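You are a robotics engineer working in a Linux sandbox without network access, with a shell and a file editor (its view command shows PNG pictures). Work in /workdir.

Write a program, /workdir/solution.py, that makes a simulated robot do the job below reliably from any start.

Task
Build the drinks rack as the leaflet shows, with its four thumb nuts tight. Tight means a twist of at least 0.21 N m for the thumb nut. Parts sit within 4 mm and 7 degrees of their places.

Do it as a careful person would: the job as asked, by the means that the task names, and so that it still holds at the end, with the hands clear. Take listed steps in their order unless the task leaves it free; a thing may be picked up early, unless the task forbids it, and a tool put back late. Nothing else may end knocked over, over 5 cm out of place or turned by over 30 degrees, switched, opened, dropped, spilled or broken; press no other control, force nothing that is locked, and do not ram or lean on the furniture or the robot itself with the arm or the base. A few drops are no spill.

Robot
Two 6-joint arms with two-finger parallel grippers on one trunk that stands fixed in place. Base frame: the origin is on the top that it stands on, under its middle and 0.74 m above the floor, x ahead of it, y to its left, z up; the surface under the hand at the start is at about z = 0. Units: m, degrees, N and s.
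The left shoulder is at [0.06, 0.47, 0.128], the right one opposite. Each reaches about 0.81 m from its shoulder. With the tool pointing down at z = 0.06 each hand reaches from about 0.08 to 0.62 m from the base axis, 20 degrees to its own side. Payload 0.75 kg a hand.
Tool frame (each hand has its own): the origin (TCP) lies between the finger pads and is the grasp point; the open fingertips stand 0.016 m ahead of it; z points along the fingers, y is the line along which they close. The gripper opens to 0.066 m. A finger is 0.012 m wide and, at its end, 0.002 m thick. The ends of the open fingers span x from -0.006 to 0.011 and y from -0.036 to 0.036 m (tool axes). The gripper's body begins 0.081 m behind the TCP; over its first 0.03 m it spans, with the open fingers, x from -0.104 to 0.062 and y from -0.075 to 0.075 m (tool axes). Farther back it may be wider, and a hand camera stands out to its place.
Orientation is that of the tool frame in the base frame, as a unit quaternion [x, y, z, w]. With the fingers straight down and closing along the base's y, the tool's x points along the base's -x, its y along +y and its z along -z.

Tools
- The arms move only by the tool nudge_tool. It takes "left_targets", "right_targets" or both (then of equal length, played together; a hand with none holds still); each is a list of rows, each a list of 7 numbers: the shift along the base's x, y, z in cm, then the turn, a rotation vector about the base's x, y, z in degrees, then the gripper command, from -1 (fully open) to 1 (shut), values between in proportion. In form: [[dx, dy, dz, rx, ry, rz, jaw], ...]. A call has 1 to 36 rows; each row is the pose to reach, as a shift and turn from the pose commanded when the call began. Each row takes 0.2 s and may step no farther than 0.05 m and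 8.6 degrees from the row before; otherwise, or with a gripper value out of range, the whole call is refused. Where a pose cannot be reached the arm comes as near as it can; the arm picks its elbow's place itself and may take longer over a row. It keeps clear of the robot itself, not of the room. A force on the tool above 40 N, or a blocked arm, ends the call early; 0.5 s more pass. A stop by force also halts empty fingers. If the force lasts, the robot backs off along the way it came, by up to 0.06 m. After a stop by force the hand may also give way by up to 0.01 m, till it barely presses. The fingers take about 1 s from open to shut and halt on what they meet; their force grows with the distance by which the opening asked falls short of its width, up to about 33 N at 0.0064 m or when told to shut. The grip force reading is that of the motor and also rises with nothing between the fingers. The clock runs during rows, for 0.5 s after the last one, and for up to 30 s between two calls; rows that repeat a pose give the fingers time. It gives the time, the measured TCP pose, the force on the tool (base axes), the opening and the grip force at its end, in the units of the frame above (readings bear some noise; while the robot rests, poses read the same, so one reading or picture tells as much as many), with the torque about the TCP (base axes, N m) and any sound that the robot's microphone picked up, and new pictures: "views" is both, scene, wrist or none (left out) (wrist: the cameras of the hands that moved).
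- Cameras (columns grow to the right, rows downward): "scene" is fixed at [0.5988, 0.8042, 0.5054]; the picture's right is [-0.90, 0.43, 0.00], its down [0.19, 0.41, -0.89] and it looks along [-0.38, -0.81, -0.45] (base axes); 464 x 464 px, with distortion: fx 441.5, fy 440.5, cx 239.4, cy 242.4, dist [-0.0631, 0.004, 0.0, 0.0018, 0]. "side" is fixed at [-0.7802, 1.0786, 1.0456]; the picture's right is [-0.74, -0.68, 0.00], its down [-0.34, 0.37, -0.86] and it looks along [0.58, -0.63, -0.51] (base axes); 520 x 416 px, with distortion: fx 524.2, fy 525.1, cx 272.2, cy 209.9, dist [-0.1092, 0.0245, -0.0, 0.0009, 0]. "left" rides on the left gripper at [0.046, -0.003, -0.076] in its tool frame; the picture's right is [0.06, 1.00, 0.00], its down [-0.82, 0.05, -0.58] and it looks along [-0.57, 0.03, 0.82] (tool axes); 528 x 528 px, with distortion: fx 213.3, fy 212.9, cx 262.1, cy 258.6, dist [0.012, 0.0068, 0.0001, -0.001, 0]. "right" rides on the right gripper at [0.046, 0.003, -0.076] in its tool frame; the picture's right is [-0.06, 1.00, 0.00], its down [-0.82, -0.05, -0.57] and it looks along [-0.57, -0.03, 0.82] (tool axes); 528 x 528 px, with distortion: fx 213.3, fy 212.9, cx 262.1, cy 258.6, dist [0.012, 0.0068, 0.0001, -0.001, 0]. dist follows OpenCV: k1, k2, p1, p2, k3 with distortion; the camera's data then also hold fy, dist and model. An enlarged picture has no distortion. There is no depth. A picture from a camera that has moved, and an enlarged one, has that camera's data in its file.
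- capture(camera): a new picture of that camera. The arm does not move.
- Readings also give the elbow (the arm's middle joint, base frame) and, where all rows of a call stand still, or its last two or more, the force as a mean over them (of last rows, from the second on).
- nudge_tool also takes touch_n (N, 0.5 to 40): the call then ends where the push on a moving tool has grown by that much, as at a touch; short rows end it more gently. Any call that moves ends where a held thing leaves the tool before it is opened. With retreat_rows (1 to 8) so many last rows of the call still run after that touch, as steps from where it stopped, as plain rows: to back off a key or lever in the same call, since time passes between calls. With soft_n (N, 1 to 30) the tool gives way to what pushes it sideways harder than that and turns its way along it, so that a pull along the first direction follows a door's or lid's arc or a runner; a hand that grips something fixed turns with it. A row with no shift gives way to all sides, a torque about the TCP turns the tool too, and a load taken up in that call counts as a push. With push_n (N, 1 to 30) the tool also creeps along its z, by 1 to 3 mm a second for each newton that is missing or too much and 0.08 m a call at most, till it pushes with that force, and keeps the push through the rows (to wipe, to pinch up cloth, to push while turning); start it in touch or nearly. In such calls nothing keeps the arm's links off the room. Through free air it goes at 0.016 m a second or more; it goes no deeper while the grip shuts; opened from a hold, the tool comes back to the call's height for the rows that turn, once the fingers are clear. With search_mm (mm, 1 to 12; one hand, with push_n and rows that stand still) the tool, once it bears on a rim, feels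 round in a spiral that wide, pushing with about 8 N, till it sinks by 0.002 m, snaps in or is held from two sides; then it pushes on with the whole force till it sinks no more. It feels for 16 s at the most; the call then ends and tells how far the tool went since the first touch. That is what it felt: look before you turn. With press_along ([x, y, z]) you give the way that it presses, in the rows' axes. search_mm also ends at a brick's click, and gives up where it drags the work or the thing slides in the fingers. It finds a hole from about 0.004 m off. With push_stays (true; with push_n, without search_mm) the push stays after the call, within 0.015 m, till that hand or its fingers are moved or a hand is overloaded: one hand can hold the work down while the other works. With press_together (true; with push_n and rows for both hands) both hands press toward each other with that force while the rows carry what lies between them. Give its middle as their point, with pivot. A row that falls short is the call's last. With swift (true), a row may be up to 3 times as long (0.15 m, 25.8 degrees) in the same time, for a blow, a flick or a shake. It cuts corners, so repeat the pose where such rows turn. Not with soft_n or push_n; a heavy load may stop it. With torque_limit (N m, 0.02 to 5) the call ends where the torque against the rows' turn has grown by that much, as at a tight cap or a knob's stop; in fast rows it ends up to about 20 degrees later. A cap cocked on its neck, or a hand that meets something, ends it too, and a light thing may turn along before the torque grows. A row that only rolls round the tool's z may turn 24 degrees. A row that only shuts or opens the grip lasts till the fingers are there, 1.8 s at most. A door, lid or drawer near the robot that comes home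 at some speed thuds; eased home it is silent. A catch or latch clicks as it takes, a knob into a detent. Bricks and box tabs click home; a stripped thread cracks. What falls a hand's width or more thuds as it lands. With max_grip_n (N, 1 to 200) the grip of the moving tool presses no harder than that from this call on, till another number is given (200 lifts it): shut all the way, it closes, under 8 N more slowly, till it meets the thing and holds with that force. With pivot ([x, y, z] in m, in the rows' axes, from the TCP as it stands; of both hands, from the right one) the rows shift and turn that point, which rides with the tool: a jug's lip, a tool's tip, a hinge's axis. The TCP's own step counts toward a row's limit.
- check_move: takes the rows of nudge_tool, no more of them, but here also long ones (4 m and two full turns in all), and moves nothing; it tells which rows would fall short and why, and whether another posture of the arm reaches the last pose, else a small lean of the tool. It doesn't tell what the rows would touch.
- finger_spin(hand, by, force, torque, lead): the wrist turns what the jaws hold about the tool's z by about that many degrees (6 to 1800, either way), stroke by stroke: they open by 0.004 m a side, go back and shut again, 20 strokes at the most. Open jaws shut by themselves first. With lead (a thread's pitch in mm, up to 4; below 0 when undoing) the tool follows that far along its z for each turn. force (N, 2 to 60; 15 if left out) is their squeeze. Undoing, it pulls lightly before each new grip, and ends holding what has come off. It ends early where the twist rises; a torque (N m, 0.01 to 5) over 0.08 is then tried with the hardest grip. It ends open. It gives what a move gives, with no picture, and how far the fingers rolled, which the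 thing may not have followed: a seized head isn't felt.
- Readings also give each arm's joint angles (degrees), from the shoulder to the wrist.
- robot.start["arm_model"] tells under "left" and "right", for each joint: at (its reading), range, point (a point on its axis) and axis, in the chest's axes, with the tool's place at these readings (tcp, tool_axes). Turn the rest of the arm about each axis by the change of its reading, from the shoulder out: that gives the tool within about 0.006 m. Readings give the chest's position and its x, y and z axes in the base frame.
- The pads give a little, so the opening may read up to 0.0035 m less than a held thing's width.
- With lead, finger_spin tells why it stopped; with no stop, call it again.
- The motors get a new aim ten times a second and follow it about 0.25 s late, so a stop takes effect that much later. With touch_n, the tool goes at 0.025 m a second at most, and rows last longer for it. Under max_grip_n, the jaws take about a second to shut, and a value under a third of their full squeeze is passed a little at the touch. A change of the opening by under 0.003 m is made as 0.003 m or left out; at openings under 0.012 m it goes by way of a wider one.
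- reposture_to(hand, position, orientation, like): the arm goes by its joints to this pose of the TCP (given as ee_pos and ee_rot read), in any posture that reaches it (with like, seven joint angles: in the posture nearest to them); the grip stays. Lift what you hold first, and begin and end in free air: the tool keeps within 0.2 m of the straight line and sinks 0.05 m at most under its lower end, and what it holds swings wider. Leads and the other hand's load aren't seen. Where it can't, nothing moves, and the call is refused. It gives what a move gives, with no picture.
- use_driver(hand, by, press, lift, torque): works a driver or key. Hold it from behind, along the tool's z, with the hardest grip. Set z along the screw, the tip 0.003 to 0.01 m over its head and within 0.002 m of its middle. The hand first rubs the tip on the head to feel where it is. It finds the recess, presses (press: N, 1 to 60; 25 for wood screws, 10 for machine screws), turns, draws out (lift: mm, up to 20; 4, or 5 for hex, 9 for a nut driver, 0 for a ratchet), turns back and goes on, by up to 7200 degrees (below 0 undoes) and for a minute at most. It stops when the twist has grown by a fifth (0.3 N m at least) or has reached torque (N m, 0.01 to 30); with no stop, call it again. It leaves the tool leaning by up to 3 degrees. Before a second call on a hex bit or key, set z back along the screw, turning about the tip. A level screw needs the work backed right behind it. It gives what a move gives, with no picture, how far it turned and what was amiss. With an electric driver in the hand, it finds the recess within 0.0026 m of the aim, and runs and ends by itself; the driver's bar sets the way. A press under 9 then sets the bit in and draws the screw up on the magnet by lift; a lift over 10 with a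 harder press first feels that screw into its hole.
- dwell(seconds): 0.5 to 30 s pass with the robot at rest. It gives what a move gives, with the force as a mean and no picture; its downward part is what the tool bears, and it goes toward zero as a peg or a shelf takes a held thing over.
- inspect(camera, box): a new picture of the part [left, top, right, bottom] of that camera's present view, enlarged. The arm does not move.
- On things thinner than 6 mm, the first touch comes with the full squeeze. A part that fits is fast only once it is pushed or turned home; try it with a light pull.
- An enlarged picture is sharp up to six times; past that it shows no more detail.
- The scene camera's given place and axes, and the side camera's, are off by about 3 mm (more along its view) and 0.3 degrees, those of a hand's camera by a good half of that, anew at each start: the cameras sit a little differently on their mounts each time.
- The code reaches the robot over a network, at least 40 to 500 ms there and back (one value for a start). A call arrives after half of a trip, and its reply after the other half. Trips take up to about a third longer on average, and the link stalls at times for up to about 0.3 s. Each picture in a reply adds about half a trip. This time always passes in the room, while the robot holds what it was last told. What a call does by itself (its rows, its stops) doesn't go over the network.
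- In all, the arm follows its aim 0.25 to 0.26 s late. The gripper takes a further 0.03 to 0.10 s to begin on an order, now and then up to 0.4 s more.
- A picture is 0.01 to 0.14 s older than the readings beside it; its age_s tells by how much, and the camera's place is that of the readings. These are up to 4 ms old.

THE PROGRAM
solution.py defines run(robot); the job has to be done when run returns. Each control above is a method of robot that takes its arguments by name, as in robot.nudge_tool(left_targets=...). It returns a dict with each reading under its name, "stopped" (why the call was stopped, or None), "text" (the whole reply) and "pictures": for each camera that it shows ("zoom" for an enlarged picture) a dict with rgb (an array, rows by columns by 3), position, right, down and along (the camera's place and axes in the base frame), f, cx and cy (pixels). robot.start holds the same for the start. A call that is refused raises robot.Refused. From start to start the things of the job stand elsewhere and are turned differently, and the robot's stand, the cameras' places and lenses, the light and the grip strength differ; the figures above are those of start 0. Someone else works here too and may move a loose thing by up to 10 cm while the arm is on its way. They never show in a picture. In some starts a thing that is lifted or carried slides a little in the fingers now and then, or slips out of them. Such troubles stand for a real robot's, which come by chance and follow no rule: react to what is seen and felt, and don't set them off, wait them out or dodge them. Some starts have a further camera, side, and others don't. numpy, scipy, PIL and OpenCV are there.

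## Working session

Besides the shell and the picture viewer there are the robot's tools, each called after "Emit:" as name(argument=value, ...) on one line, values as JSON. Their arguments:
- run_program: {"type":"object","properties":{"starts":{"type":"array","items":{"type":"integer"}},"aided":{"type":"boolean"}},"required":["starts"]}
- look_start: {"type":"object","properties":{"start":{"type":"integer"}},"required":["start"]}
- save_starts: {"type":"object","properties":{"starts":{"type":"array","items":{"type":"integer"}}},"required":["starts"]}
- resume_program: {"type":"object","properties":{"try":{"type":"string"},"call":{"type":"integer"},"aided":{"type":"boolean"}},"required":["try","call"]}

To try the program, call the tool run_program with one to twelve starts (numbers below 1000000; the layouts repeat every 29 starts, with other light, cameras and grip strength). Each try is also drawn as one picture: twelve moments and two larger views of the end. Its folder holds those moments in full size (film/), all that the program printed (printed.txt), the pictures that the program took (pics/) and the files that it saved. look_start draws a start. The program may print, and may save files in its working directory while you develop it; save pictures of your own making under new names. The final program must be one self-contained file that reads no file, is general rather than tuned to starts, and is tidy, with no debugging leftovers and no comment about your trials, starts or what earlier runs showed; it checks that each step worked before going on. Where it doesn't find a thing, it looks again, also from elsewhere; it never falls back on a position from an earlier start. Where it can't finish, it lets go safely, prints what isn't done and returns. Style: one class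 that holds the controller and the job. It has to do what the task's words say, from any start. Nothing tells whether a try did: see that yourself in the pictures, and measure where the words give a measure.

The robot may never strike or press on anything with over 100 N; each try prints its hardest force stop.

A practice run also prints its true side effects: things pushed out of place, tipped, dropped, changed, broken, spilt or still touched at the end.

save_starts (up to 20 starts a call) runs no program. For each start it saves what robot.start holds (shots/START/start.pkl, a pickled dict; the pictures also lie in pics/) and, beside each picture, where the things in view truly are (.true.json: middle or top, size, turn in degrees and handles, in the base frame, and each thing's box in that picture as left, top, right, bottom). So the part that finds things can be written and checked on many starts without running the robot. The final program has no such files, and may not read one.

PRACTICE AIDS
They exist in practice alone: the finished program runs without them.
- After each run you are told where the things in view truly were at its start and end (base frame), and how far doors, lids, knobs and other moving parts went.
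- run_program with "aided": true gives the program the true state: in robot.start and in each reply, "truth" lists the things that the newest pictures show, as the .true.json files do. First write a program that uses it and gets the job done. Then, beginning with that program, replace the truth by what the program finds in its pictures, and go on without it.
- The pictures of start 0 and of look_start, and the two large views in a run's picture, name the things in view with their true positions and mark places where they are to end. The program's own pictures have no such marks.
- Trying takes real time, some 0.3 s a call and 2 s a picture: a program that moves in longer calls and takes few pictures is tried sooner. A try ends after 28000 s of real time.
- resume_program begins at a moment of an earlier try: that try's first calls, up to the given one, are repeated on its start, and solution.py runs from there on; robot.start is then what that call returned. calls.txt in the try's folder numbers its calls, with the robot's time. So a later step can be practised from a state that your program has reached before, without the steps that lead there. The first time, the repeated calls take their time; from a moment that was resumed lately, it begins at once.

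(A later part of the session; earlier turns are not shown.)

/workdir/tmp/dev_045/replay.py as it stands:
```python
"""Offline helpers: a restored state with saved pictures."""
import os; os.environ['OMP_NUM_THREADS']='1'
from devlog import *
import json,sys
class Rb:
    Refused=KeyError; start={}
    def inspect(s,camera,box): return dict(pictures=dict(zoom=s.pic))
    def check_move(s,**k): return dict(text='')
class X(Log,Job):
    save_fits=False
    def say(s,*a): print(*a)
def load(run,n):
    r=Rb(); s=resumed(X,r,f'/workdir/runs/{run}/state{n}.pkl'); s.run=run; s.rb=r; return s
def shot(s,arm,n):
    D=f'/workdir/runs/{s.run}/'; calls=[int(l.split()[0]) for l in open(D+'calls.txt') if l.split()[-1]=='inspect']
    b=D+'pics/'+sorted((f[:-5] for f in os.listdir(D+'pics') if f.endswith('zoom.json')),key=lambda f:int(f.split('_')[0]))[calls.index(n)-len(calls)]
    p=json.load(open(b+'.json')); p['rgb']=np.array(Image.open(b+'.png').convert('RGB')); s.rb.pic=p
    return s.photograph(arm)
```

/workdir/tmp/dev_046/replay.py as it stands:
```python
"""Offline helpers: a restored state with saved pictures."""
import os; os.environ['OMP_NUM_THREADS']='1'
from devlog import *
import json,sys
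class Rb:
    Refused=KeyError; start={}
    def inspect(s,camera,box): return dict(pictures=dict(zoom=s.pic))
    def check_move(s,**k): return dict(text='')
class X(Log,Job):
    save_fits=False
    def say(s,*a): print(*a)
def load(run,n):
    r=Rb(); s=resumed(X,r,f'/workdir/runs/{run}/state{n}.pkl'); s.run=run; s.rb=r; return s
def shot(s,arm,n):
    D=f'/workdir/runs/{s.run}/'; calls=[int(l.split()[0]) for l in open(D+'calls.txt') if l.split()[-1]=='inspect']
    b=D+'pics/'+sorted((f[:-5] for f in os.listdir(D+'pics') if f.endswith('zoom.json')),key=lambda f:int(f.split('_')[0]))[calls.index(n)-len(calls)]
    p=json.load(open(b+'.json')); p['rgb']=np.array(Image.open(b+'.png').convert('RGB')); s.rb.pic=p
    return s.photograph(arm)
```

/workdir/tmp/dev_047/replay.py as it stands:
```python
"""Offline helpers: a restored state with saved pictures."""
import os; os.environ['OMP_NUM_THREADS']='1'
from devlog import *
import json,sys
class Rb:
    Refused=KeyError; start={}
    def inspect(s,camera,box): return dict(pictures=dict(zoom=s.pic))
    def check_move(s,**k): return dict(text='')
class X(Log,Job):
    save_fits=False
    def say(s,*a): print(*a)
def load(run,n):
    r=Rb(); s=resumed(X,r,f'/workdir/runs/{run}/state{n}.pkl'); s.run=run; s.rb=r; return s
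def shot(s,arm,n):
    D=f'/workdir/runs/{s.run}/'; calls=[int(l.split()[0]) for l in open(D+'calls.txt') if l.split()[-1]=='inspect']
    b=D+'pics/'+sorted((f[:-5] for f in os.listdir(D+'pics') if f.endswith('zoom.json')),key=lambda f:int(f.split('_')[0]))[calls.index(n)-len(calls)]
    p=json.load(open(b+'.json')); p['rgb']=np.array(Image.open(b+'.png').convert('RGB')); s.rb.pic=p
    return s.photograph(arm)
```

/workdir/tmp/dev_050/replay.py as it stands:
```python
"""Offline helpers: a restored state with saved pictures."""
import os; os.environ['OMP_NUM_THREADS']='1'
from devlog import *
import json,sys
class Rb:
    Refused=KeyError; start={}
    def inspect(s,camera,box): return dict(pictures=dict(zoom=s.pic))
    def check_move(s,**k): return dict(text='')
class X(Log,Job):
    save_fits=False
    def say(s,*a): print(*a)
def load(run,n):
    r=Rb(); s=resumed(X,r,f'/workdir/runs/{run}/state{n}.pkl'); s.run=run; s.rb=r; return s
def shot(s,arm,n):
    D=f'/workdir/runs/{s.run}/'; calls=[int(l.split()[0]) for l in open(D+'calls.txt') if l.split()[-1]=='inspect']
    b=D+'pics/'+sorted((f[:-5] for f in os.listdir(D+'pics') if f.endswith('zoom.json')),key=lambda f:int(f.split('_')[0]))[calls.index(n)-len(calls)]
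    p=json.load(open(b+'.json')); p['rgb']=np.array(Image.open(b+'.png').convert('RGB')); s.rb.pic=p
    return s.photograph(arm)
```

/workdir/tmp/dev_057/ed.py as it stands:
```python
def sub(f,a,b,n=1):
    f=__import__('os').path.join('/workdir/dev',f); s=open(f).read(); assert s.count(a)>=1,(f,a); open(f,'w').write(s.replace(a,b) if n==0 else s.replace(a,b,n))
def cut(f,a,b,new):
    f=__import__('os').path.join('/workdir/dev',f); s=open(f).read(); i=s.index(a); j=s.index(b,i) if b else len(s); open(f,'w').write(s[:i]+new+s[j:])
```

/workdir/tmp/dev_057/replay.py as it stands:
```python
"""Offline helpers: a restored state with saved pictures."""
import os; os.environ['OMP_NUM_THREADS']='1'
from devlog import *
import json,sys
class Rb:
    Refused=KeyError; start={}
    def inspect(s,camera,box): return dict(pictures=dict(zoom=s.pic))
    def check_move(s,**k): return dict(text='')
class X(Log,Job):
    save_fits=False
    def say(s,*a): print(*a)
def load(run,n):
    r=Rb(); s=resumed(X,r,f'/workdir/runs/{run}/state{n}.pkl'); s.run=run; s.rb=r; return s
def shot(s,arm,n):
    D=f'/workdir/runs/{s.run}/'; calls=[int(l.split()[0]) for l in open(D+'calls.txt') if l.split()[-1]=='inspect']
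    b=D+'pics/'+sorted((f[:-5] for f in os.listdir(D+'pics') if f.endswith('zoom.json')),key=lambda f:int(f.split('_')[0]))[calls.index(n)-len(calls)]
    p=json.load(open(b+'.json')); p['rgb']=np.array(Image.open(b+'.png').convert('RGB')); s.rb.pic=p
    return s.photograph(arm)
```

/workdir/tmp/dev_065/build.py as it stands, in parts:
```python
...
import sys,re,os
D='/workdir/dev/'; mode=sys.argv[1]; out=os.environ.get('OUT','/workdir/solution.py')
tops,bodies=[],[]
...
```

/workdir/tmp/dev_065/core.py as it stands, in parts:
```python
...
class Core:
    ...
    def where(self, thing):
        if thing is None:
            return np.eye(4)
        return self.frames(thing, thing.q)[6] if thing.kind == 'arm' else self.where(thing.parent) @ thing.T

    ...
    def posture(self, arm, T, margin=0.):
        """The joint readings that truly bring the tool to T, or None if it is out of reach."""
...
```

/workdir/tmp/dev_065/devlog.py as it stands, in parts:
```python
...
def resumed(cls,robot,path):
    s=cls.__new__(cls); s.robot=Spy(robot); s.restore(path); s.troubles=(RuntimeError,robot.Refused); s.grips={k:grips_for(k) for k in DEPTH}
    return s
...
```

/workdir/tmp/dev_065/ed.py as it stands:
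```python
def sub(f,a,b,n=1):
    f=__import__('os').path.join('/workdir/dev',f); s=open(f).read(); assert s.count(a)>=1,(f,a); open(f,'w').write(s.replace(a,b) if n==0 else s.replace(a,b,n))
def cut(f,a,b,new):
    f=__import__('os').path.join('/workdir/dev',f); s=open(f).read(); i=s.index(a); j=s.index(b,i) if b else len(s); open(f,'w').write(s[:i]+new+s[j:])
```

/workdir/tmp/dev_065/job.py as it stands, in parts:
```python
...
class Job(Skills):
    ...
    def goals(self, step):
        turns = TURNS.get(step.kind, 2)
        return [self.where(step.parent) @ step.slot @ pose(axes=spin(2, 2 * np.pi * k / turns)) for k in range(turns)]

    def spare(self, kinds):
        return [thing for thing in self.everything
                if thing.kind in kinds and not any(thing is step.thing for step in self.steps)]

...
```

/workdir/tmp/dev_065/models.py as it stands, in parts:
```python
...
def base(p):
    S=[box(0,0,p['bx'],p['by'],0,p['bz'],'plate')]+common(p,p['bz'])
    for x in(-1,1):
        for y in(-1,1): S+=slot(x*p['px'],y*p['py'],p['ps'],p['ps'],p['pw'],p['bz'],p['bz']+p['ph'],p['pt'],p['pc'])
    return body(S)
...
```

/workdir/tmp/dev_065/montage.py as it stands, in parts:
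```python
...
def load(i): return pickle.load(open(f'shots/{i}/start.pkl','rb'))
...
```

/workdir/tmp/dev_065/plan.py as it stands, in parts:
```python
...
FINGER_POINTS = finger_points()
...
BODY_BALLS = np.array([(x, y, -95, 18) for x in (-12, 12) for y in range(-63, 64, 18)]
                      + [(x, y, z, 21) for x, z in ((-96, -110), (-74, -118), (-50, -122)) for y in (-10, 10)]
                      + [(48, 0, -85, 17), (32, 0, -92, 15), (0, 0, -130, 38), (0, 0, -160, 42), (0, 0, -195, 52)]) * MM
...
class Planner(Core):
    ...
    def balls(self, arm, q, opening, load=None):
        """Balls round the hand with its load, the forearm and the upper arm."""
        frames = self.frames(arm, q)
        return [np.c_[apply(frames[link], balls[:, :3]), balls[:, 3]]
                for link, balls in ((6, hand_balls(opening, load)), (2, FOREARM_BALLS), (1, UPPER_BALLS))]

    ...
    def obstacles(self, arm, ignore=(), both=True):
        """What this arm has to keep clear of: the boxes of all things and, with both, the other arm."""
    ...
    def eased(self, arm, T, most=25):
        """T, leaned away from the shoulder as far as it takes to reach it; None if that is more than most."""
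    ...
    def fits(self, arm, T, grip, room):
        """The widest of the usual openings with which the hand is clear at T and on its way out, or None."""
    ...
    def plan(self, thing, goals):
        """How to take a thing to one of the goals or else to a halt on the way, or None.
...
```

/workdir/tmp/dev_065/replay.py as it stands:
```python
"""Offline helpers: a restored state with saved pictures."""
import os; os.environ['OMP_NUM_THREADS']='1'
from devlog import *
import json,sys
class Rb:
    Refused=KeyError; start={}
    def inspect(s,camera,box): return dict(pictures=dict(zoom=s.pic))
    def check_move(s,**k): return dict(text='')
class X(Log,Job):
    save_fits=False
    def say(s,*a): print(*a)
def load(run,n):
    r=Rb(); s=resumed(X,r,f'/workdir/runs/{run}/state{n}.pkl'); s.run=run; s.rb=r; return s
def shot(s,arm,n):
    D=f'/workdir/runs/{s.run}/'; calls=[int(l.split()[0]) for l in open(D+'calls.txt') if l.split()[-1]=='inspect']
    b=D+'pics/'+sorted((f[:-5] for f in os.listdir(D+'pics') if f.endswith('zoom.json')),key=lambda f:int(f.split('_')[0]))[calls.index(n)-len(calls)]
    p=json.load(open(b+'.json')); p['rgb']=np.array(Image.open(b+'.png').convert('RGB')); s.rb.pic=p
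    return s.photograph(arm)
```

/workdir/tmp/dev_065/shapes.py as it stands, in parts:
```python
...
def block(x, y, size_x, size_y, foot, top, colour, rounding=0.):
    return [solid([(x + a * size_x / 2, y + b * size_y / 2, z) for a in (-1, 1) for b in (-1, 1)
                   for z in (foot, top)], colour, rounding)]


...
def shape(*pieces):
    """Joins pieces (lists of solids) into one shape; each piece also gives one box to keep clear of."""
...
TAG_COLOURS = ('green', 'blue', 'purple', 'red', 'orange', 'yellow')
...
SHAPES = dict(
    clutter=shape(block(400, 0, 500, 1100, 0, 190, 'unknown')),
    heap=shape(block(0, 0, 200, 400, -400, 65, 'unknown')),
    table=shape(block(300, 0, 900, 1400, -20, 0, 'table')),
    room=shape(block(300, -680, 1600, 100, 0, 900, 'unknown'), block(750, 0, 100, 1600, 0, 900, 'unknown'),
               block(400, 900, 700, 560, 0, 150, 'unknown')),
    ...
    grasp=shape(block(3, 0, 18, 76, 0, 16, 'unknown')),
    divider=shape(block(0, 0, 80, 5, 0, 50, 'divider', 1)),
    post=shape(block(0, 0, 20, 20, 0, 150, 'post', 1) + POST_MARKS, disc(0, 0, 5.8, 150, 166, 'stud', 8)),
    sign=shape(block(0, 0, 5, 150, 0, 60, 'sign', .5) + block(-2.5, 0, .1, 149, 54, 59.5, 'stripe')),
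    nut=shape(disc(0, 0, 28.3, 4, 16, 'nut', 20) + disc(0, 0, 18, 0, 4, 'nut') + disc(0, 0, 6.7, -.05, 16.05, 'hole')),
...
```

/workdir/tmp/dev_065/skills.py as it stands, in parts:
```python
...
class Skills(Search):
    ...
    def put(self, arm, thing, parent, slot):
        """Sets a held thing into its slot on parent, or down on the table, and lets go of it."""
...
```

View /workdir/tmp/d.png

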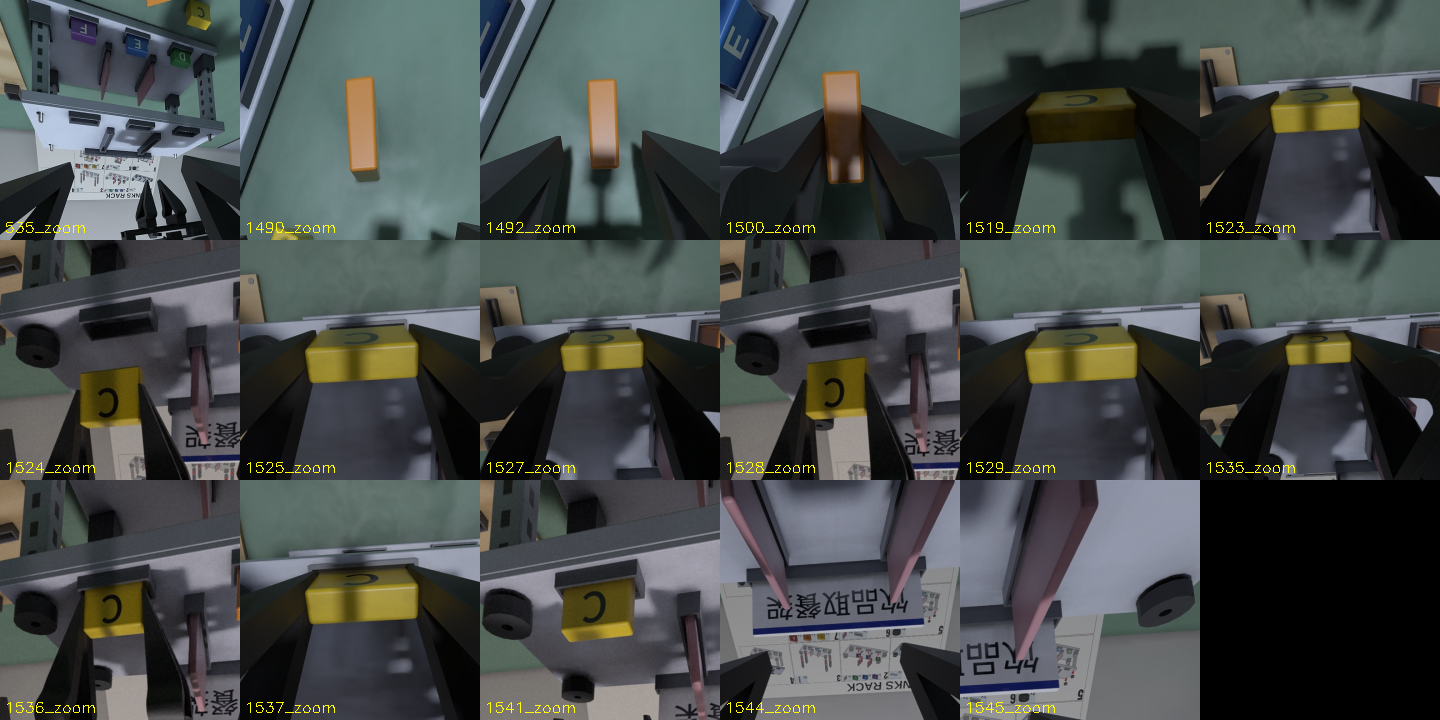

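```bash
cd /workdir && sed -n '/    def fits/,/    def pinch/p' dev/plan.py; sed -n '/    def clearance/,/    def route/p' dev/plan.py | head -50; grep -h "PLAN \(red\|orange\|yellow\)" runs/048_*/out.txt | tr -s ' ' | cut -d' ' -f3-12 | sed 's/\[.*//' | awk '{print $3,$4,$5,$6,$7,$8,$9,$10}' | sort -k6,6 | column -c 160
```

```text
    def fits(self, arm, T, grip, room):
        """The widest of the usual openings with which the hand is clear at T and on its way out, or None."""
        poses = [self.eased(arm, P) for P in (T, raised(T, .04), T @ pose((0, 0, -.03)))]
        if all(P is not None for P in poses):
            for spare in (.018, .010):
                opening = min(grip.width + spare, FULL_OPEN)
                if all(self.clearance(arm, self.posture(arm, P), room, opening) > 0 for P in poses):
                    return opening
        return None

    def options(self, thing, places, grips):
        """The arms and grips that reach a thing at any of the places, the easiest first."""
        found = [Record(arm=arm, grip=grip, place=T, cost=grip.cost + self.strain(arm, T @ grip.T, thing.kind))
                 for grip in grips for T in places if (T @ grip.T)[2, 2] < -.3 for arm in self.arms]
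        return sorted((option for option in found if np.isfinite(option.cost)), key=lambda option: option.cost)

    def plan(self, thing, goals):
        """How to take a thing to one of the goals or else to a halt on the way, or None.

        Gives the arm and grip that take it and those that put it; they differ if it has to be stood up."""
        rooms = {arm.name: self.obstacles(arm, [thing], both=False) for arm in self.arms}
        here, grips, checked = self.where(thing), self.grips[thing.kind], {}

        def clear(option, place):
            arm, T = option.arm, place @ option.grip.T
            key = (arm.name, T.tobytes())
            if key not in checked:
                checked[key] = self.fits(arm, T, option.grip, rooms[arm.name]) is not None
            return checked[key]

        def best_clear(options, count):
            return [option for arm in self.arms
                    for option in islice((o for o in options if o.arm is arm and clear(o, o.place)), count)]

        if here[2, 2] < .7:
            loose = loose_grips(thing.kind, here, self.floor(apply(here, middle_of(thing))))
            takes, halts = best_clear(self.options(thing, [here], loose), 18), list(islice(self.halts(thing), 24))
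            ends = [(halts, True), (goals, False)][::1 if thing.kind in SMALL else -1]
            return next(filter(None, (self.handover(thing, takes, self.options(thing, places, grips), clear, halt)
                                      for places, halt in ends)), None)
        takes = self.options(thing, [here], grips)
        puts = [put for put in self.options(thing, goals, grips) if thing.kind != 'nut' or put.grip.tilt == 0]
        pairs = sorted(((take, put) for take in takes for put in puts if take.arm is put.arm and take.grip is put.grip),
                       key=lambda pair: pair[0].cost + pair[1].cost)
        best = next((Record(take=take, put=put, place=put.place, cost=take.cost + put.cost, halt=False)
                     for take, put in pairs if clear(take, here) and clear(put, put.place)), None)
        if best is not None and best.cost < 9:
            return best
        for count in (10, 60):
            best = self.stopover(thing, best_clear(takes, count), best_clear(puts, count), clear, best)
            if best is not None:
                break
        return best

    def stopover(self, thing, takes, puts, clear, best):
        """A plan that leaves a thing at a halt, from which another grip takes it on; or best, if that is easier."""
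        for halt in islice(self.halts(thing), 150 if takes and puts else 0):
            legs = []
            for choices in (takes, puts):
                ranked = sorted(((option.cost + self.strain(option.arm, halt @ option.grip.T, thing.kind), option)
                                 for option in choices), key=lambda entry: entry[0])
                legs.append([entry for entry in ranked if np.isfinite(entry[0])])
            if all(legs) and (best is None or 6 + legs[0][0][0] + legs[1][0][0] < best.cost - .2):
                legs = [next((entry for entry in leg if clear(entry[1], halt)), None) for leg in legs]
                if all(legs) and (best is None or 6 + legs[0][0] + legs[1][0] < best.cost):
                    take = legs[0][1]
                    best = Record(take=take, put=take, place=halt, cost=6 + legs[0][0] + legs[1][0], halt=True)
        return best

    def handover(self, thing, takes, puts, clear, halt):
        """A plan in which one hand takes a lying thing and holds it out for the other, or None."""
        pairs = sorted(((take, put) for take in takes for put in puts if take.arm is not put.arm),
                       key=lambda pair: pair[0].cost + pair[1].cost)
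        apart, plans = {}, []
        for take, put in pairs:
            key = (take.arm.name, id(take.grip), id(put.grip))
            if key not in apart:
                apart[key] = hands_apart(take.grip, put.grip)
            if apart[key] and clear(put, put.place):
                apart[key] = False
                cost, meeting = self.meeting(thing, take, put)
                plans.append(Record(take=take, put=put, meeting=meeting, place=put.place, halt=halt,
                                    cost=12 + take.cost + put.cost + cost))
            if len(plans) > 5 and any(np.isfinite(plan.cost) for plan in plans) or len(plans) > 40:
                break
        return min((plan for plan in plans if np.isfinite(plan.cost)), key=lambda plan: plan.cost, default=None)

    def meeting(self, thing, *hands):
        """The cost and the pose of the easiest place in the air where both hands can hold a thing."""
        best, points = (np.inf, None), hull_points(thing.shape)
        stations = [(hand.arm, hand.grip.T @ pose((0, 0, -back)), self.obstacles(hand.arm, [thing], both=False))
                    for hand in hands for back in (0, .08)]
        for axes in Rotation.random(700, self.random).as_matrix():
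            T = pose(self.random.uniform((.12, -.12, .14), (.32, .12, .4)), axes)
            postures = [self.posture(arm, T @ tool, 6 * DEG) for arm, tool, _ in stations]
            if all(q is not None for q in postures):
                cost = sum(map(awkwardness, postures)) / 2 + 10 * T[2, 3]
                if cost < best[0] and all(self.clearance(arm, q, room, FULL_OPEN, apply(inverse(tool), points)) > .035
                                          for q, (arm, tool, room) in zip(postures, stations)):
                    best = cost, T
        return best

    def floor(self, point):
        """The height of the plate, or of the table, that lies under a point."""
        for plate in (self.deck, self.base, self.tray):
            if plate.T is not None:
                T, (low, high) = self.where(plate), plate.shape.boxes[0]
                spot = apply(inverse(T), point)
                if (low < spot)[:2].all() and (spot < high)[:2].all() and spot[2] > high[2]:
                    return T[2, 3] + high[2]
        return 0

    def pinch(self, thing):
    def clearance(self, arm, q, room, opening, load=None):
        hand, forearm, upper = self.balls(arm, q, opening, load)
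        gap = min(self.gap(balls, room) for balls in (hand, forearm, upper[2:]))
        if room.guarded and hand[:, 0].min() < .26:
            gap = min(gap, self.guard_gap(arm, q, opening))
        pairs = [(hand, upper)]
        if room.balls is not None:
            pairs.append((np.r_[hand[:len(BODY_BALLS)], hand[len(BODY_BALLS)::3], forearm, upper], room.balls[::2]))
        for a, b in pairs:
            gap = min(gap, (cdist(a[:, :3], b[:, :3]) - a[:, 3:] - b[:, 3]).min() - .02)
        return gap

    # ------------------------------------------------------------ paths

    def line(self, arm, start, end, step=.01, margin=0.):
        """Postures that take the tool straight from start to end, or None."""
        motion = untwist(end @ inverse(start), start[:3, 3])
        count = int(max(np.linalg.norm(motion[:3]) / step, np.linalg.norm(motion[3:]) / (6 * DEG))) + 1
        path = [self.posture(arm, twist(motion * (k + 1) / count, start[:3, 3]) @ start, margin) for k in range(count)]
        if any(q is None for q in path) or np.abs(np.diff(path, axis=0)).max(initial=0) > 1:
            return None
        return path

    @staticmethod
    def between(a, b, step):
        """Postures on the straight way in joint space, about step metres apart."""
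        count = int(np.linalg.norm((b - a) * JOINT_REACH) / step) + 1
        return [a + (b - a) * (k + 1) / count for k in range(count)]

    def detours(self, arm, goal):
        """Postures by way of which the arm may get to goal: at first those just over the straight way."""
        start, end = (self.frames(arm, q)[6] for q in (arm.q, goal))
        poses = [raised(T, height) for height in (.03, .06, .1, .14, .18, .22) for T in (start, end)]
        for spread in np.linspace(.5, 3, 240):
            along, turned = self.random.uniform(-.1, 1.1, 2)
            place = start[:3, 3] + along * (end - start)[:3, 3] + self.random.normal(size=3) * .04 * spread
            place[2] = max(start[2, 3], end[2, 3]) + self.random.uniform(-.02, .08) * spread
            poses.append(pose(place, self.frames(arm, arm.q + turned * (goal - arm.q))[6][:3, :3]))
        for k, T in enumerate(poses):
            T = self.eased(arm, T, 12)
            if T is not None:
                yield self.posture(arm, T)
            if k > 40:
                q = arm.q + (goal - arm.q) * self.random.uniform(-.1, 1.1, 6)
                q += (self.random.normal(size=6) * [.15, .2, .2, .15, .15, .15] - [0, .2, .1, 0, 0, 0]) * k / 100
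                yield np.clip(q, JOINT_LOW, JOINT_HIGH)
                q = (arm.q, goal)[k % 2] + self.random.normal(size=6) * self.random.uniform(.01, .07) / JOINT_REACH
                yield np.clip(q, JOINT_LOW, JOINT_HIGH)

    def route(self, arm, goal, margins=(.022, .015, .010)):bash: column: command not found
```

```bash
cd /workdir/dev && cat > ../tmp/tagplan.py <<'E'
import sys,glob,re,os,time; sys.path.insert(0,'/workdir/dev')
from replay import *
class Q(X):
    def say(s,*a): pass
for d in sorted(glob.glob('/workdir/runs/04[78]_*'))[int(sys.argv[1])::2]:
    states=sorted(int(os.path.basename(f)[5:-4]) for f in glob.glob(d+'/state*.pkl'))
    for n in states[-7:]:
        s=resumed(Q,Rb(),f'{d}/state{n}.pkl'); st=next((t for t in s.steps if not t.done),None)
        if st is None or st.kind not in TAG_COLOURS[3:]: continue
        th=s.spare([st.kind])[0]
        if th.T is None: continue
        t=time.time(); p=s.plan(th,s.goals(st)); t=time.time()-t
        if p is None: print(d[-3:],st.kind,None); continue
        arm=p.put.arm; room=s.obstacles(arm,[th],both=False); T=s.eased(arm,p.place@p.put.grip.T)
        gap=s.gap(s.balls(arm,s.posture(arm,T),p.put.grip.width+.013)[0][len(BODY_BALLS):][FINGER_POINTS[:,2].repeat(1).tolist().__len__()*0:][np.r_[FINGER_POINTS[:,2],FINGER_POINTS[:,2]]<-.005],room)
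        print(d[-3:],st.kind[:3],arm.name[0],'w %.0f tilt %3d cost %.1f halt %d gap %.1f fit %s %.1fs'%(p.put.grip.width*1000,p.put.grip.tilt,p.cost,p.halt,gap*1000,round(s.fits(arm,T,p.put.grip,room)-p.put.grip.width,3),t))
E
(python3 ../tmp/tagplan.py 0 > ../tmp/tp0.txt & python3 ../tmp/tagplan.py 1 > ../tmp/tp1.txt; wait); cat ../tmp/tp0.txt ../tmp/tp1.txt | sort -k5,5n -k13,13n
```

```text
122 yellow None
118 red r w 12 tilt  30 cost 1.8 halt 0 gap 2.4 fit 0.018 0.0s
128 red r w 12 tilt  30 cost 1.8 halt 0 gap 2.6 fit 0.018 0.0s
110 yel l w 12 tilt  30 cost 2.1 halt 0 gap 3.0 fit 0.018 0.0s
125 ora r w 12 tilt  30 cost 1.8 halt 0 gap 3.5 fit 0.018 0.1s
114 ora r w 12 tilt  30 cost 1.7 halt 0 gap 3.6 fit 0.018 0.1s
111 ora l w 12 tilt  20 cost 1.0 halt 0 gap 9.7 fit 0.018 0.0s
109 ora l w 12 tilt  20 cost 1.0 halt 0 gap 10.9 fit 0.018 0.1s
122 red r w 12 tilt -10 cost 0.9 halt 0 gap 17.0 fit 0.018 0.1s
112 red r w 12 tilt  10 cost 0.4 halt 0 gap 17.1 fit 0.018 0.0s
116 red r w 12 tilt  10 cost 0.6 halt 0 gap 17.5 fit 0.018 0.0s
120 ora r w 12 tilt -10 cost 1.0 halt 0 gap 17.9 fit 0.018 0.1s
123 ora l w 12 tilt  10 cost 0.8 halt 0 gap 17.9 fit 0.018 0.0s
121 ora r w 12 tilt  10 cost 0.4 halt 0 gap 18.5 fit 0.018 0.0s
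118 ora r w 12 tilt  10 cost 0.2 halt 0 gap 18.6 fit 0.018 0.0s
128 ora r w 12 tilt  10 cost 0.3 halt 0 gap 18.8 fit 0.018 0.0s
117 ora r w 12 tilt  10 cost 0.2 halt 0 gap 18.9 fit 0.018 0.0s
110 ora r w 12 tilt  10 cost 0.2 halt 0 gap 19.0 fit 0.018 0.0s
124 ora r w 12 tilt  10 cost 0.2 halt 0 gap 19.1 fit 0.018 0.0s
120 red l w 12 tilt  30 cost 1.6 halt 0 gap 20.6 fit 0.018 0.0s
137 ora r w 12 tilt   0 cost 0.1 halt 0 gap 20.6 fit 0.018 0.0s
126 yel r w 12 tilt   0 cost 0.0 halt 0 gap 20.9 fit 0.018 0.0s
126 ora r w 12 tilt  10 cost 0.2 halt 0 gap 21.0 fit 0.018 0.0s
137 red r w 12 tilt  10 cost 0.8 halt 0 gap 21.0 fit 0.018 0.0s
126 red l w 12 tilt   0 cost 0.1 halt 0 gap 22.3 fit 0.018 0.0s
117 red l w 12 tilt   0 cost 0.0 halt 0 gap 22.5 fit 0.018 0.0s
120 yel r w 12 tilt   0 cost 0.1 halt 0 gap 22.7 fit 0.018 0.0s
127 ora r w 12 tilt   0 cost 0.0 halt 0 gap 22.8 fit 0.018 0.0s
112 yel r w 12 tilt   0 cost 0.0 halt 0 gap 22.9 fit 0.018 0.0s
113 ora r w 12 tilt   0 cost 0.5 halt 0 gap 22.9 fit 0.018 0.0s
116 ora r w 12 tilt   0 cost 0.0 halt 0 gap 22.9 fit 0.018 0.0s
110 red l w 12 tilt   0 cost 0.0 halt 0 gap 23.0 fit 0.018 0.0s
113 yel r w 12 tilt   0 cost 0.2 halt 0 gap 23.0 fit 0.018 0.0s
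119 ora r w 12 tilt   0 cost 0.3 halt 0 gap 23.0 fit 0.018 0.0s
114 yel r w 12 tilt   0 cost 0.1 halt 0 gap 23.1 fit 0.018 0.0s
109 yel r w 12 tilt  20 cost 1.0 halt 0 gap 23.2 fit 0.018 0.0s
111 red l w 12 tilt   0 cost 0.0 halt 0 gap 23.2 fit 0.018 0.0s
115 yel r w 12 tilt   0 cost 0.1 halt 0 gap 23.2 fit 0.018 0.0s
119 red l w 12 tilt   0 cost 0.0 halt 0 gap 23.2 fit 0.018 0.0s
128 yel r w 12 tilt   0 cost 0.4 halt 0 gap 23.2 fit 0.018 0.0s
112 ora r w 12 tilt   0 cost 0.1 halt 0 gap 23.3 fit 0.018 0.0s
122 ora r w 12 tilt   0 cost 0.1 halt 0 gap 23.3 fit 0.018 0.0s
111 yel r w 12 tilt   0 cost 0.2 halt 0 gap 23.4 fit 0.018 0.0s
118 yel r w 12 tilt   0 cost 0.1 halt 0 gap 23.4 fit 0.018 0.0s
114 red l w 12 tilt   0 cost 0.5 halt 0 gap 23.5 fit 0.018 0.0s
121 yel r w 12 tilt   0 cost 0.0 halt 0 gap 23.5 fit 0.018 0.0s
125 red l w 12 tilt   0 cost 0.2 halt 0 gap 23.5 fit 0.018 0.0s
115 red l w 12 tilt   0 cost 0.0 halt 0 gap 23.9 fit 0.018 0.0s
109 red l w 12 tilt   0 cost 0.0 halt 0 gap 24.1 fit 0.018 0.0s
127 red l w 12 tilt -10 cost 1.0 halt 0 gap 25.1 fit 0.018 0.1s
124 red l w 12 tilt  10 cost 0.2 halt 0 gap 25.2 fit 0.018 0.0s
119 yel l w 12 tilt   0 cost 6.0 halt 1 gap 34.0 fit 0.018 0.7s
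124 yel r w 36 tilt -10 cost 2.9 halt 0 gap 2.8 fit 0.018 0.1s
123 red l w 36 tilt -10 cost 2.5 halt 0 gap 2.9 fit 0.018 0.1s
127 yel r w 36 tilt -10 cost 2.5 halt 0 gap 2.9 fit 0.018 0.1s
116 yel r w 36 tilt -10 cost 2.6 halt 0 gap 3.0 fit 0.018 0.1s
117 yel r w 36 tilt   0 cost 2.4 halt 0 gap 8.3 fit 0.018 0.1s
123 yel r w 36 tilt -20 cost 4.0 halt 0 gap 18.7 fit 0.018 0.1s
137 yel r w 36 tilt  20 cost 2.7 halt 0 gap 18.8 fit 0.018 0.0s
115 ora r w 36 tilt -20 cost 3.1 halt 0 gap 18.9 fit 0.018 0.1s
125 yel r w 36 tilt -20 cost 3.5 halt 0 gap 18.9 fit 0.018 0.1s
113 red l w 36 tilt -20 cost 3.6 halt 0 gap 19.0 fit 0.018 0.1s
121 red r w 36 tilt -10 cost 7.3 halt 1 gap 22.2 fit 0.018 0.5s
```

```bash
cd /workdir && sed -n '/    def obstacles/,/    def guard_gap/p' dev/plan.py | head -60; grep -n "MARGIN\|SAFE" dev/*.py | head
```

```text
    def obstacles(self, arm, ignore=(), both=True):
        """What this arm has to keep clear of: the boxes of all things and, with both, the other arm."""
        skipped = list(ignore) + self.family(arm) + ([] if both else self.family(self.other(arm)))
        shapes = [(SHAPES[kind], np.eye(4)) for kind in ('table', 'room')]
        shapes += [(thing.shape, self.where(thing)) for thing in self.things if not any(thing is t for t in skipped)]
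        if self.base.T is None or self.tray.T is None:
            shapes.append((SHAPES['clutter'], np.eye(4)))
        if self.leaflet.T is not None:
            shapes.append((SHAPES['easel'], self.leaflet.T))
        if self.deck.T is None and self.deck.fallen:
            shapes.append((SHAPES['heap'], self.deck.last))
        other = self.other(arm)
        return Record(centres=np.concatenate([apply(T, form.boxes.mean(1)) for form, T in shapes]),
                      axes=np.concatenate([np.tile(T[:3, :3], (len(form.boxes), 1, 1)) for form, T in shapes]),
                      halves=np.concatenate([(form.boxes[:, 1] - form.boxes[:, 0]) / 2 for form, _ in shapes]),
                      balls=np.concatenate(self.balls(other, other.q, other.width)) if both else None, guarded=True)

    @staticmethod
    def gap(balls, room):
        """The least distance from the balls to the boxes, if it is under 5 cm."""
        middle = (balls[:, :3].min(0) + balls[:, :3].max(0)) / 2
        radius = (np.linalg.norm(balls[:, :3] - middle, axis=1) + balls[:, 3]).max()
        outside = np.abs(np.einsum('bi,bij->bj', middle - room.centres, room.axes)) - room.halves
        near = np.linalg.norm(np.maximum(outside, 0), axis=1) < radius + .05
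        if not near.any():
            return .05
        outside = np.abs((balls[:, :3] - room.centres[near, None]) @ room.axes[near]) - room.halves[near, None]
        distance = np.sqrt((np.maximum(outside, 0) ** 2).sum(2).min(0))
        if not distance.all():
            distance += np.minimum(outside.max(2).min(0), 0)
        return min(.05, (distance - balls[:, 3]).min())

    def guard_gap(self, arm, q, opening):
```

```bash
cd /workdir && python3 - <<'E'
import sys; sys.path.insert(0,'dev')
from ed import *
sub('plan.py',"""        shapes += [(thing.shape, self.where(thing)) for thing in self.things if not any(thing is t for t in skipped)]
        if self.base.T is None""","""        things = [thing for thing in self.things if not any(thing is t for t in skipped)]
        shapes += [(thing.shape, self.where(thing)) for thing in things]
        # A touch of an opening finger tips a divider in its slot, so those on the deck are given more room.
        shapes += [(SHAPES['leeway'], self.where(t)) for t in things if t.kind == 'divider' and t.parent is self.deck]
        if self.base.T is None""")
sub('shapes.py',"""    divider=shape(block(0, 0, 80, 5, 0, 50, 'divider', 1)),
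""","""    divider=shape(block(0, 0, 80, 5, 0, 50, 'divider', 1)),
    leeway=shape(block(0, 0, 88, 15, 0, 54, 'unknown')),
""")
E
cd dev; sed -i 's/    gap=s.gap(/    keep=SHAPES["leeway"]; SHAPES["leeway"]=SHAPES["divider"]; room=s.obstacles(arm,[th],both=False); SHAPES["leeway"]=keep; gap=s.gap(/' ../tmp/tagplan.py; sed -i "s/^    keep=/        keep=/;s/^            keep=/        keep=/" ../tmp/tagplan.py; sed -n 14,18p ../tmp/tagplan.py | cut -c1-90; (python3 ../tmp/tagplan.py 0 > ../tmp/tq0.txt & python3 ../tmp/tagplan.py 1 > ../tmp/tq1.txt; wait); diff <(cat ../tmp/tp0.txt ../tmp/tp1.txt | cut -d' ' -f1-20 | sed 's/ [0-9.]*s$//') <(cat ../tmp/tq0.txt ../tmp/tq1.txt | sed 's/ [0-9.]*s$//') | grep '^[<>]'
```

```text
        arm=p.put.arm; room=s.obstacles(arm,[th],both=False); T=s.eased(arm,p.place@p.put.
        keep=SHAPES["leeway"]; SHAPES["leeway"]=SHAPES["divider"]; room=s.obstacles(arm,[t
        print(d[-3:],st.kind[:3],arm.name[0],'w %.0f tilt %3d cost %.1f halt %d gap %.1f f
< 110 yel l w 12 tilt  30 cost 2.1 halt 0 gap 3.0 fit 0.018
> 110 yel l w 12 tilt   0 cost 6.1 halt 1 gap 34.0 fit 0.018
< 114 ora r w 12 tilt  30 cost 1.7 halt 0 gap 3.6 fit 0.018
> 114 ora r w 36 tilt -10 cost 2.8 halt 0 gap 15.2 fit 0.018
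< 116 yel r w 36 tilt -10 cost 2.6 halt 0 gap 3.0 fit 0.018
< 118 red r w 12 tilt  30 cost 1.8 halt 0 gap 2.4 fit 0.018
> 116 yel r w 36 tilt -10 cost 2.9 halt 0 gap 15.4 fit 0.018
> 118 red l w 12 tilt  40 cost 2.8 halt 0 gap 17.4 fit 0.018
< 124 yel r w 36 tilt -10 cost 2.9 halt 0 gap 2.8 fit 0.018
> 124 yel r w 36 tilt -10 cost 3.2 halt 0 gap 15.2 fit 0.018
< 128 red r w 12 tilt  30 cost 1.8 halt 0 gap 2.6 fit 0.018
> 128 red r w 12 tilt -20 cost 2.0 halt 0 gap 9.0 fit 0.018
< 123 red l w 36 tilt -10 cost 2.5 halt 0 gap 2.9 fit 0.018
> 123 red l w 36 tilt -10 cost 2.7 halt 0 gap 15.4 fit 0.018
< 125 ora r w 12 tilt  30 cost 1.8 halt 0 gap 3.5 fit 0.018
> 125 ora l w 36 tilt -10 cost 3.0 halt 0 gap 15.3 fit 0.018
< 127 yel r w 36 tilt -10 cost 2.5 halt 0 gap 2.9 fit 0.018
> 127 yel r w 36 tilt -10 cost 2.8 halt 0 gap 15.3 fit 0.018
```

```bash
cd /workdir && sed -n '/    def survey/,/    def look_round/p' dev/search.py dev/skills.py | head -60; grep -n "fingers_seen" dev/*.py | head; sed -n '/    def track/,/^    def [a-z_]*(self, .*thing/p' dev/core.py dev/search.py dev/skills.py | head -40; python3 -c "
import json;d=json.load(open('shots/248/pics/000_scene.true.json'));print(str(d)[:500])"; grep -c . runs/065_start24[168]/calls.txt; sed -n '/^class Spy/,/^def _save/p' dev/devlog.py; sed -n 1272,1281p runs/065_start247/calls.txt | tr '\n' ';'
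```

```text
    def survey(self, wanted, thorough=False):
        """Looks from one place after another, until the wanted things are known."""
        def found():
            return all(self.known(thing) for thing in wanted)

        for thing in wanted:
            if thing.T is None and thing.last is not None:
                self.seek(thing)
        for jitter, arm in product((0, 1), self.arms):
            side = np.sign(arm.shoulder[1])
            for thing in wanted:
                thing.fallen |= bool(jitter) and thing.T is None and thing.last is not None
            for k, (place, yaw, tilt) in enumerate(LOOKOUTS):
                if found() and not (thorough and not jitter and k < 5):
                    break
                x, y, z, turned = jitter * self.random.uniform((-.07, -.07, 0, -50), (.07, .07, .05, 50))
                axes = pointing((side * yaw + turned) * DEG, tilt * DEG)
                q = self.posture(arm, pose(np.multiply(place, (1, side, 1)) + (x, y, z), axes))
                self.park(self.other(arm))
                if q is not None and self.clearance(arm, q, self.obstacles(arm), FULL_OPEN) > .015:
                    arm.opening = FULL_OPEN
                    self.travel(arm, q)
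                    self.scan(arm)
        if not found():
            raise RuntimeError('not found: ' + ', '.join(name_of(t) for t in wanted if not self.known(t)))

    def letter_is_upright(self, view, tag):
        """Whether the letter, which is printed toward a tag's top, shows at the believed end."""
        T = inverse(self.camera(view.arm)) @ self.where(tag)
        y, z = np.meshgrid(np.arange(-12, 12, .25), np.arange(4, 26.1, .25))
        points = apply(T, np.dstack([0 * y - 5.8 * np.sign(T[:3, 3] @ T[:3, 0]), y, z]) * MM)
        pixels = project(view, points).astype(np.float32)
        pale = cv2.remap(view.image.min(2) / view.image.max(2), pixels[..., 0], pixels[..., 1], cv2.INTER_LINEAR)
        self.log('  letter', z[pale >= (np.median(pale) + pale.max()) / 2].mean() - z.mean())
        return z[pale >= (np.median(pale) + pale.max()) / 2].mean() > z.mean()

    def orient(self, view, thing):
        """Chooses among the poses that look alike. True if the believed one was wrong."""
        believed = thing.T
        if thing.kind in TAG_COLOURS:
            merits = [self.letter_is_upright(view, thing), .5]
        elif thing.kind == 'divider':
            merits = [self.where(thing)[2, 2], 0]
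        else:
            merits = []
            for thing.T in [believed] + [believed @ S for S in ALIKE[thing.kind]]:
                fit = self.compare(view, thing)
                merits.append(fit.count * (fit.score - .5) + 3 * (thing.T is believed))
        self.log('  merits', np.array(merits, float))
        thing.T = believed
        if np.argmax(merits):
            turned = believed @ ALIKE[thing.kind][np.argmax(merits) - 1]
            self.believe(thing, turned, doubts(1.5, 1.5, 2, 2), thing.parent)
            self.measure(view, thing, least=.45)
        return np.argmax(merits) > 0

    def examine(self, thing):
        """Takes another look at a fallen part, and tells which way round it lies."""
        if thing.parent is None:
            eye = self.nearest_arm(self.where(thing)[:3, 3])
dev/core.py:72:                      fingers_seen=False, casts=[], idle=[.07], trail=TRAIL.copy(),
dev/search.py:348:        if not arm.fingers_seen:
dev/search.py:349:            arm.fingers_seen = self.measure(self.photograph(arm, self.corners(arm)), arm, least=.75)
    def track(self, view, plate):
        """Measures a plate; where the picture shows plainly that it has been pushed, looks for it nearby."""
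        whole = plate.parent or plate
        if whole is not plate:
            self.measure(view, whole, least=.5, count=60)
        if self.measure(view, plate, count=60) or not plate.astray:
            return
        self.loosen(whole, doubts(7, 0, 0, 2.5))
        guesses = [whole.T @ pose((x, y, 0), spin(2, yaw * DEG))
                   for x, y, yaw in product((0, -.022, .022), (0, -.022, .022), (0, -7, 7))]
        self.log('ASTRAY', plate.kind)
        wide = self.photograph(view.arm)
        if not (self.measure(wide, whole, least=.5, count=100)
                or self.measure(wide, whole, guesses[1:], least=.55, count=100, enough=.65)):
            raise RuntimeError(f'the {plate.kind} is not where it was')
        self.measure(view, plate, count=60)

    def look_round(self, arm):
        """Gives a wide picture, after dropping what has gone from its place and finding what stands elsewhere."""
        if not arm.fingers_seen:
            arm.fingers_seen = self.measure(self.photograph(arm, self.corners(arm)), arm, least=.75)
        view = self.photograph(arm)
        plates = (self.base, self.deck, self.tray)
        for thing in plates:
            if thing.T is not None and thing.parent is None:
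                self.measure(view, thing, count=100)
        colours = nearest_colour(self.tints(view))
        if all(thing.T is not None for thing in (self.base, self.tray)):
            who, bare = self.expected(view)[1], colours[1::3, 1::3] == TINTED.index('table')
            for k, thing in list(enumerate(self.things)):
                loose = thing.kind in DEPTH and thing.parent is None
                if loose and (who == k).sum() > 25 and bare[who == k].mean() > (.2 if thing is self.deck else .7):
                    self.loosen(thing, doubts(2, .2, .3, 3))
                    if not self.measure(self.photograph(arm, self.corners(thing), .03), thing, least=.55):
                        self.log('GONE', thing.kind, bare[who == k].mean())
                        self.lose(thing)
        self.find_plates(view, colours)
        if all(thing.T is not None for thing in plates):
            if self.leaflet.T is None:
                self.find_leaflet(view)
{'time_s': 0.0, 'things': [{'name': 'upper deck', 'centre': [0.369, 0.243, 0.015], 'size': [0.324, 0.15, 0.03], 'yaw': 2.0, 'tilt': 0, 'foot_top_z': [0.0, 0.03], 'box': [111, 279, 238, 323]}, {'name': 'rack post', 'centre': [0.495, -0.303, 0.091], 'size': [0.02, 0.02, 0.166], 'yaw': -90.0, 'tilt': 0, 'foot_top_z': [0.008, 0.174], 'box': [244, 202, 251, 243]}, {'name': 'bay divider', 'centre': [0.295, -0.312, 0.033], 'size': [0.005, 0.08, 0.05], 'yaw': -90.0, 'tilt': 0, 'foot_top_z': [0.008, 0.05
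runs/065_start241/calls.txt:1549
runs/065_start246/calls.txt:1484
runs/065_start248/calls.txt:1283
class Spy:
    """Passes calls on to the robot and keeps the newest truth."""
    def __init__(s,robot): s.r=robot; s.start=robot.start; s.Refused=robot.Refused; s.truth=robot.start.get('truth',[]); s.calls=0
    def __getattr__(s,name):
        f=getattr(s.r,name)
        def call(**k):
            r=f(**k); s.calls+=1
            if name=='inspect' and 'truth' in r: s.truth=r['truth']
            return r
        return call
def _save(s):
1272 2089.8 s nudge_tool;1273 2096.6 s nudge_tool;1274 2096.8 s inspect;1275 2098.7 s nudge_tool;1276 2100.4 s dwell;1277 2102.4 s nudge_tool;1278 2103.9 s nudge_tool;1279 2105.3 s nudge_tool;1280 2106.2 s reposture_to;1281 2112.9 s nudge_tool;
```

```bash
cd /workdir && ls && md5sum solution.py tmp/final_065.py && diff -r dev tmp/dev_065 | head -80; wc -l solution.py
```

```text
__pycache__
dev
pics
runs
shots
solution.py
start0
tmp
2435c3938f6cee815444895e5d03c7d6  solution.py
2435c3938f6cee815444895e5d03c7d6  tmp/final_065.py
Only in dev: Pdeck.pkl
Only in dev: __pycache__
Only in dev: brief.sh
diff -r dev/plan.py tmp/dev_065/plan.py
171,174c171
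<         things = [thing for thing in self.things if not any(thing is t for t in skipped)]
<         shapes += [(thing.shape, self.where(thing)) for thing in things]
<         # A touch of an opening finger tips a divider in its slot, so those on the deck are given more room.
<         shapes += [(SHAPES['leeway'], self.where(t)) for t in things if t.kind == 'divider' and t.parent is self.deck]
---
>         shapes += [(thing.shape, self.where(thing)) for thing in self.things if not any(thing is t for t in skipped)]
diff -r dev/shapes.py tmp/dev_065/shapes.py
97d96
<     leeway=shape(block(0, 0, 88, 15, 0, 54, 'unknown')),
Only in dev: tr.sh
2386 solution.py
```

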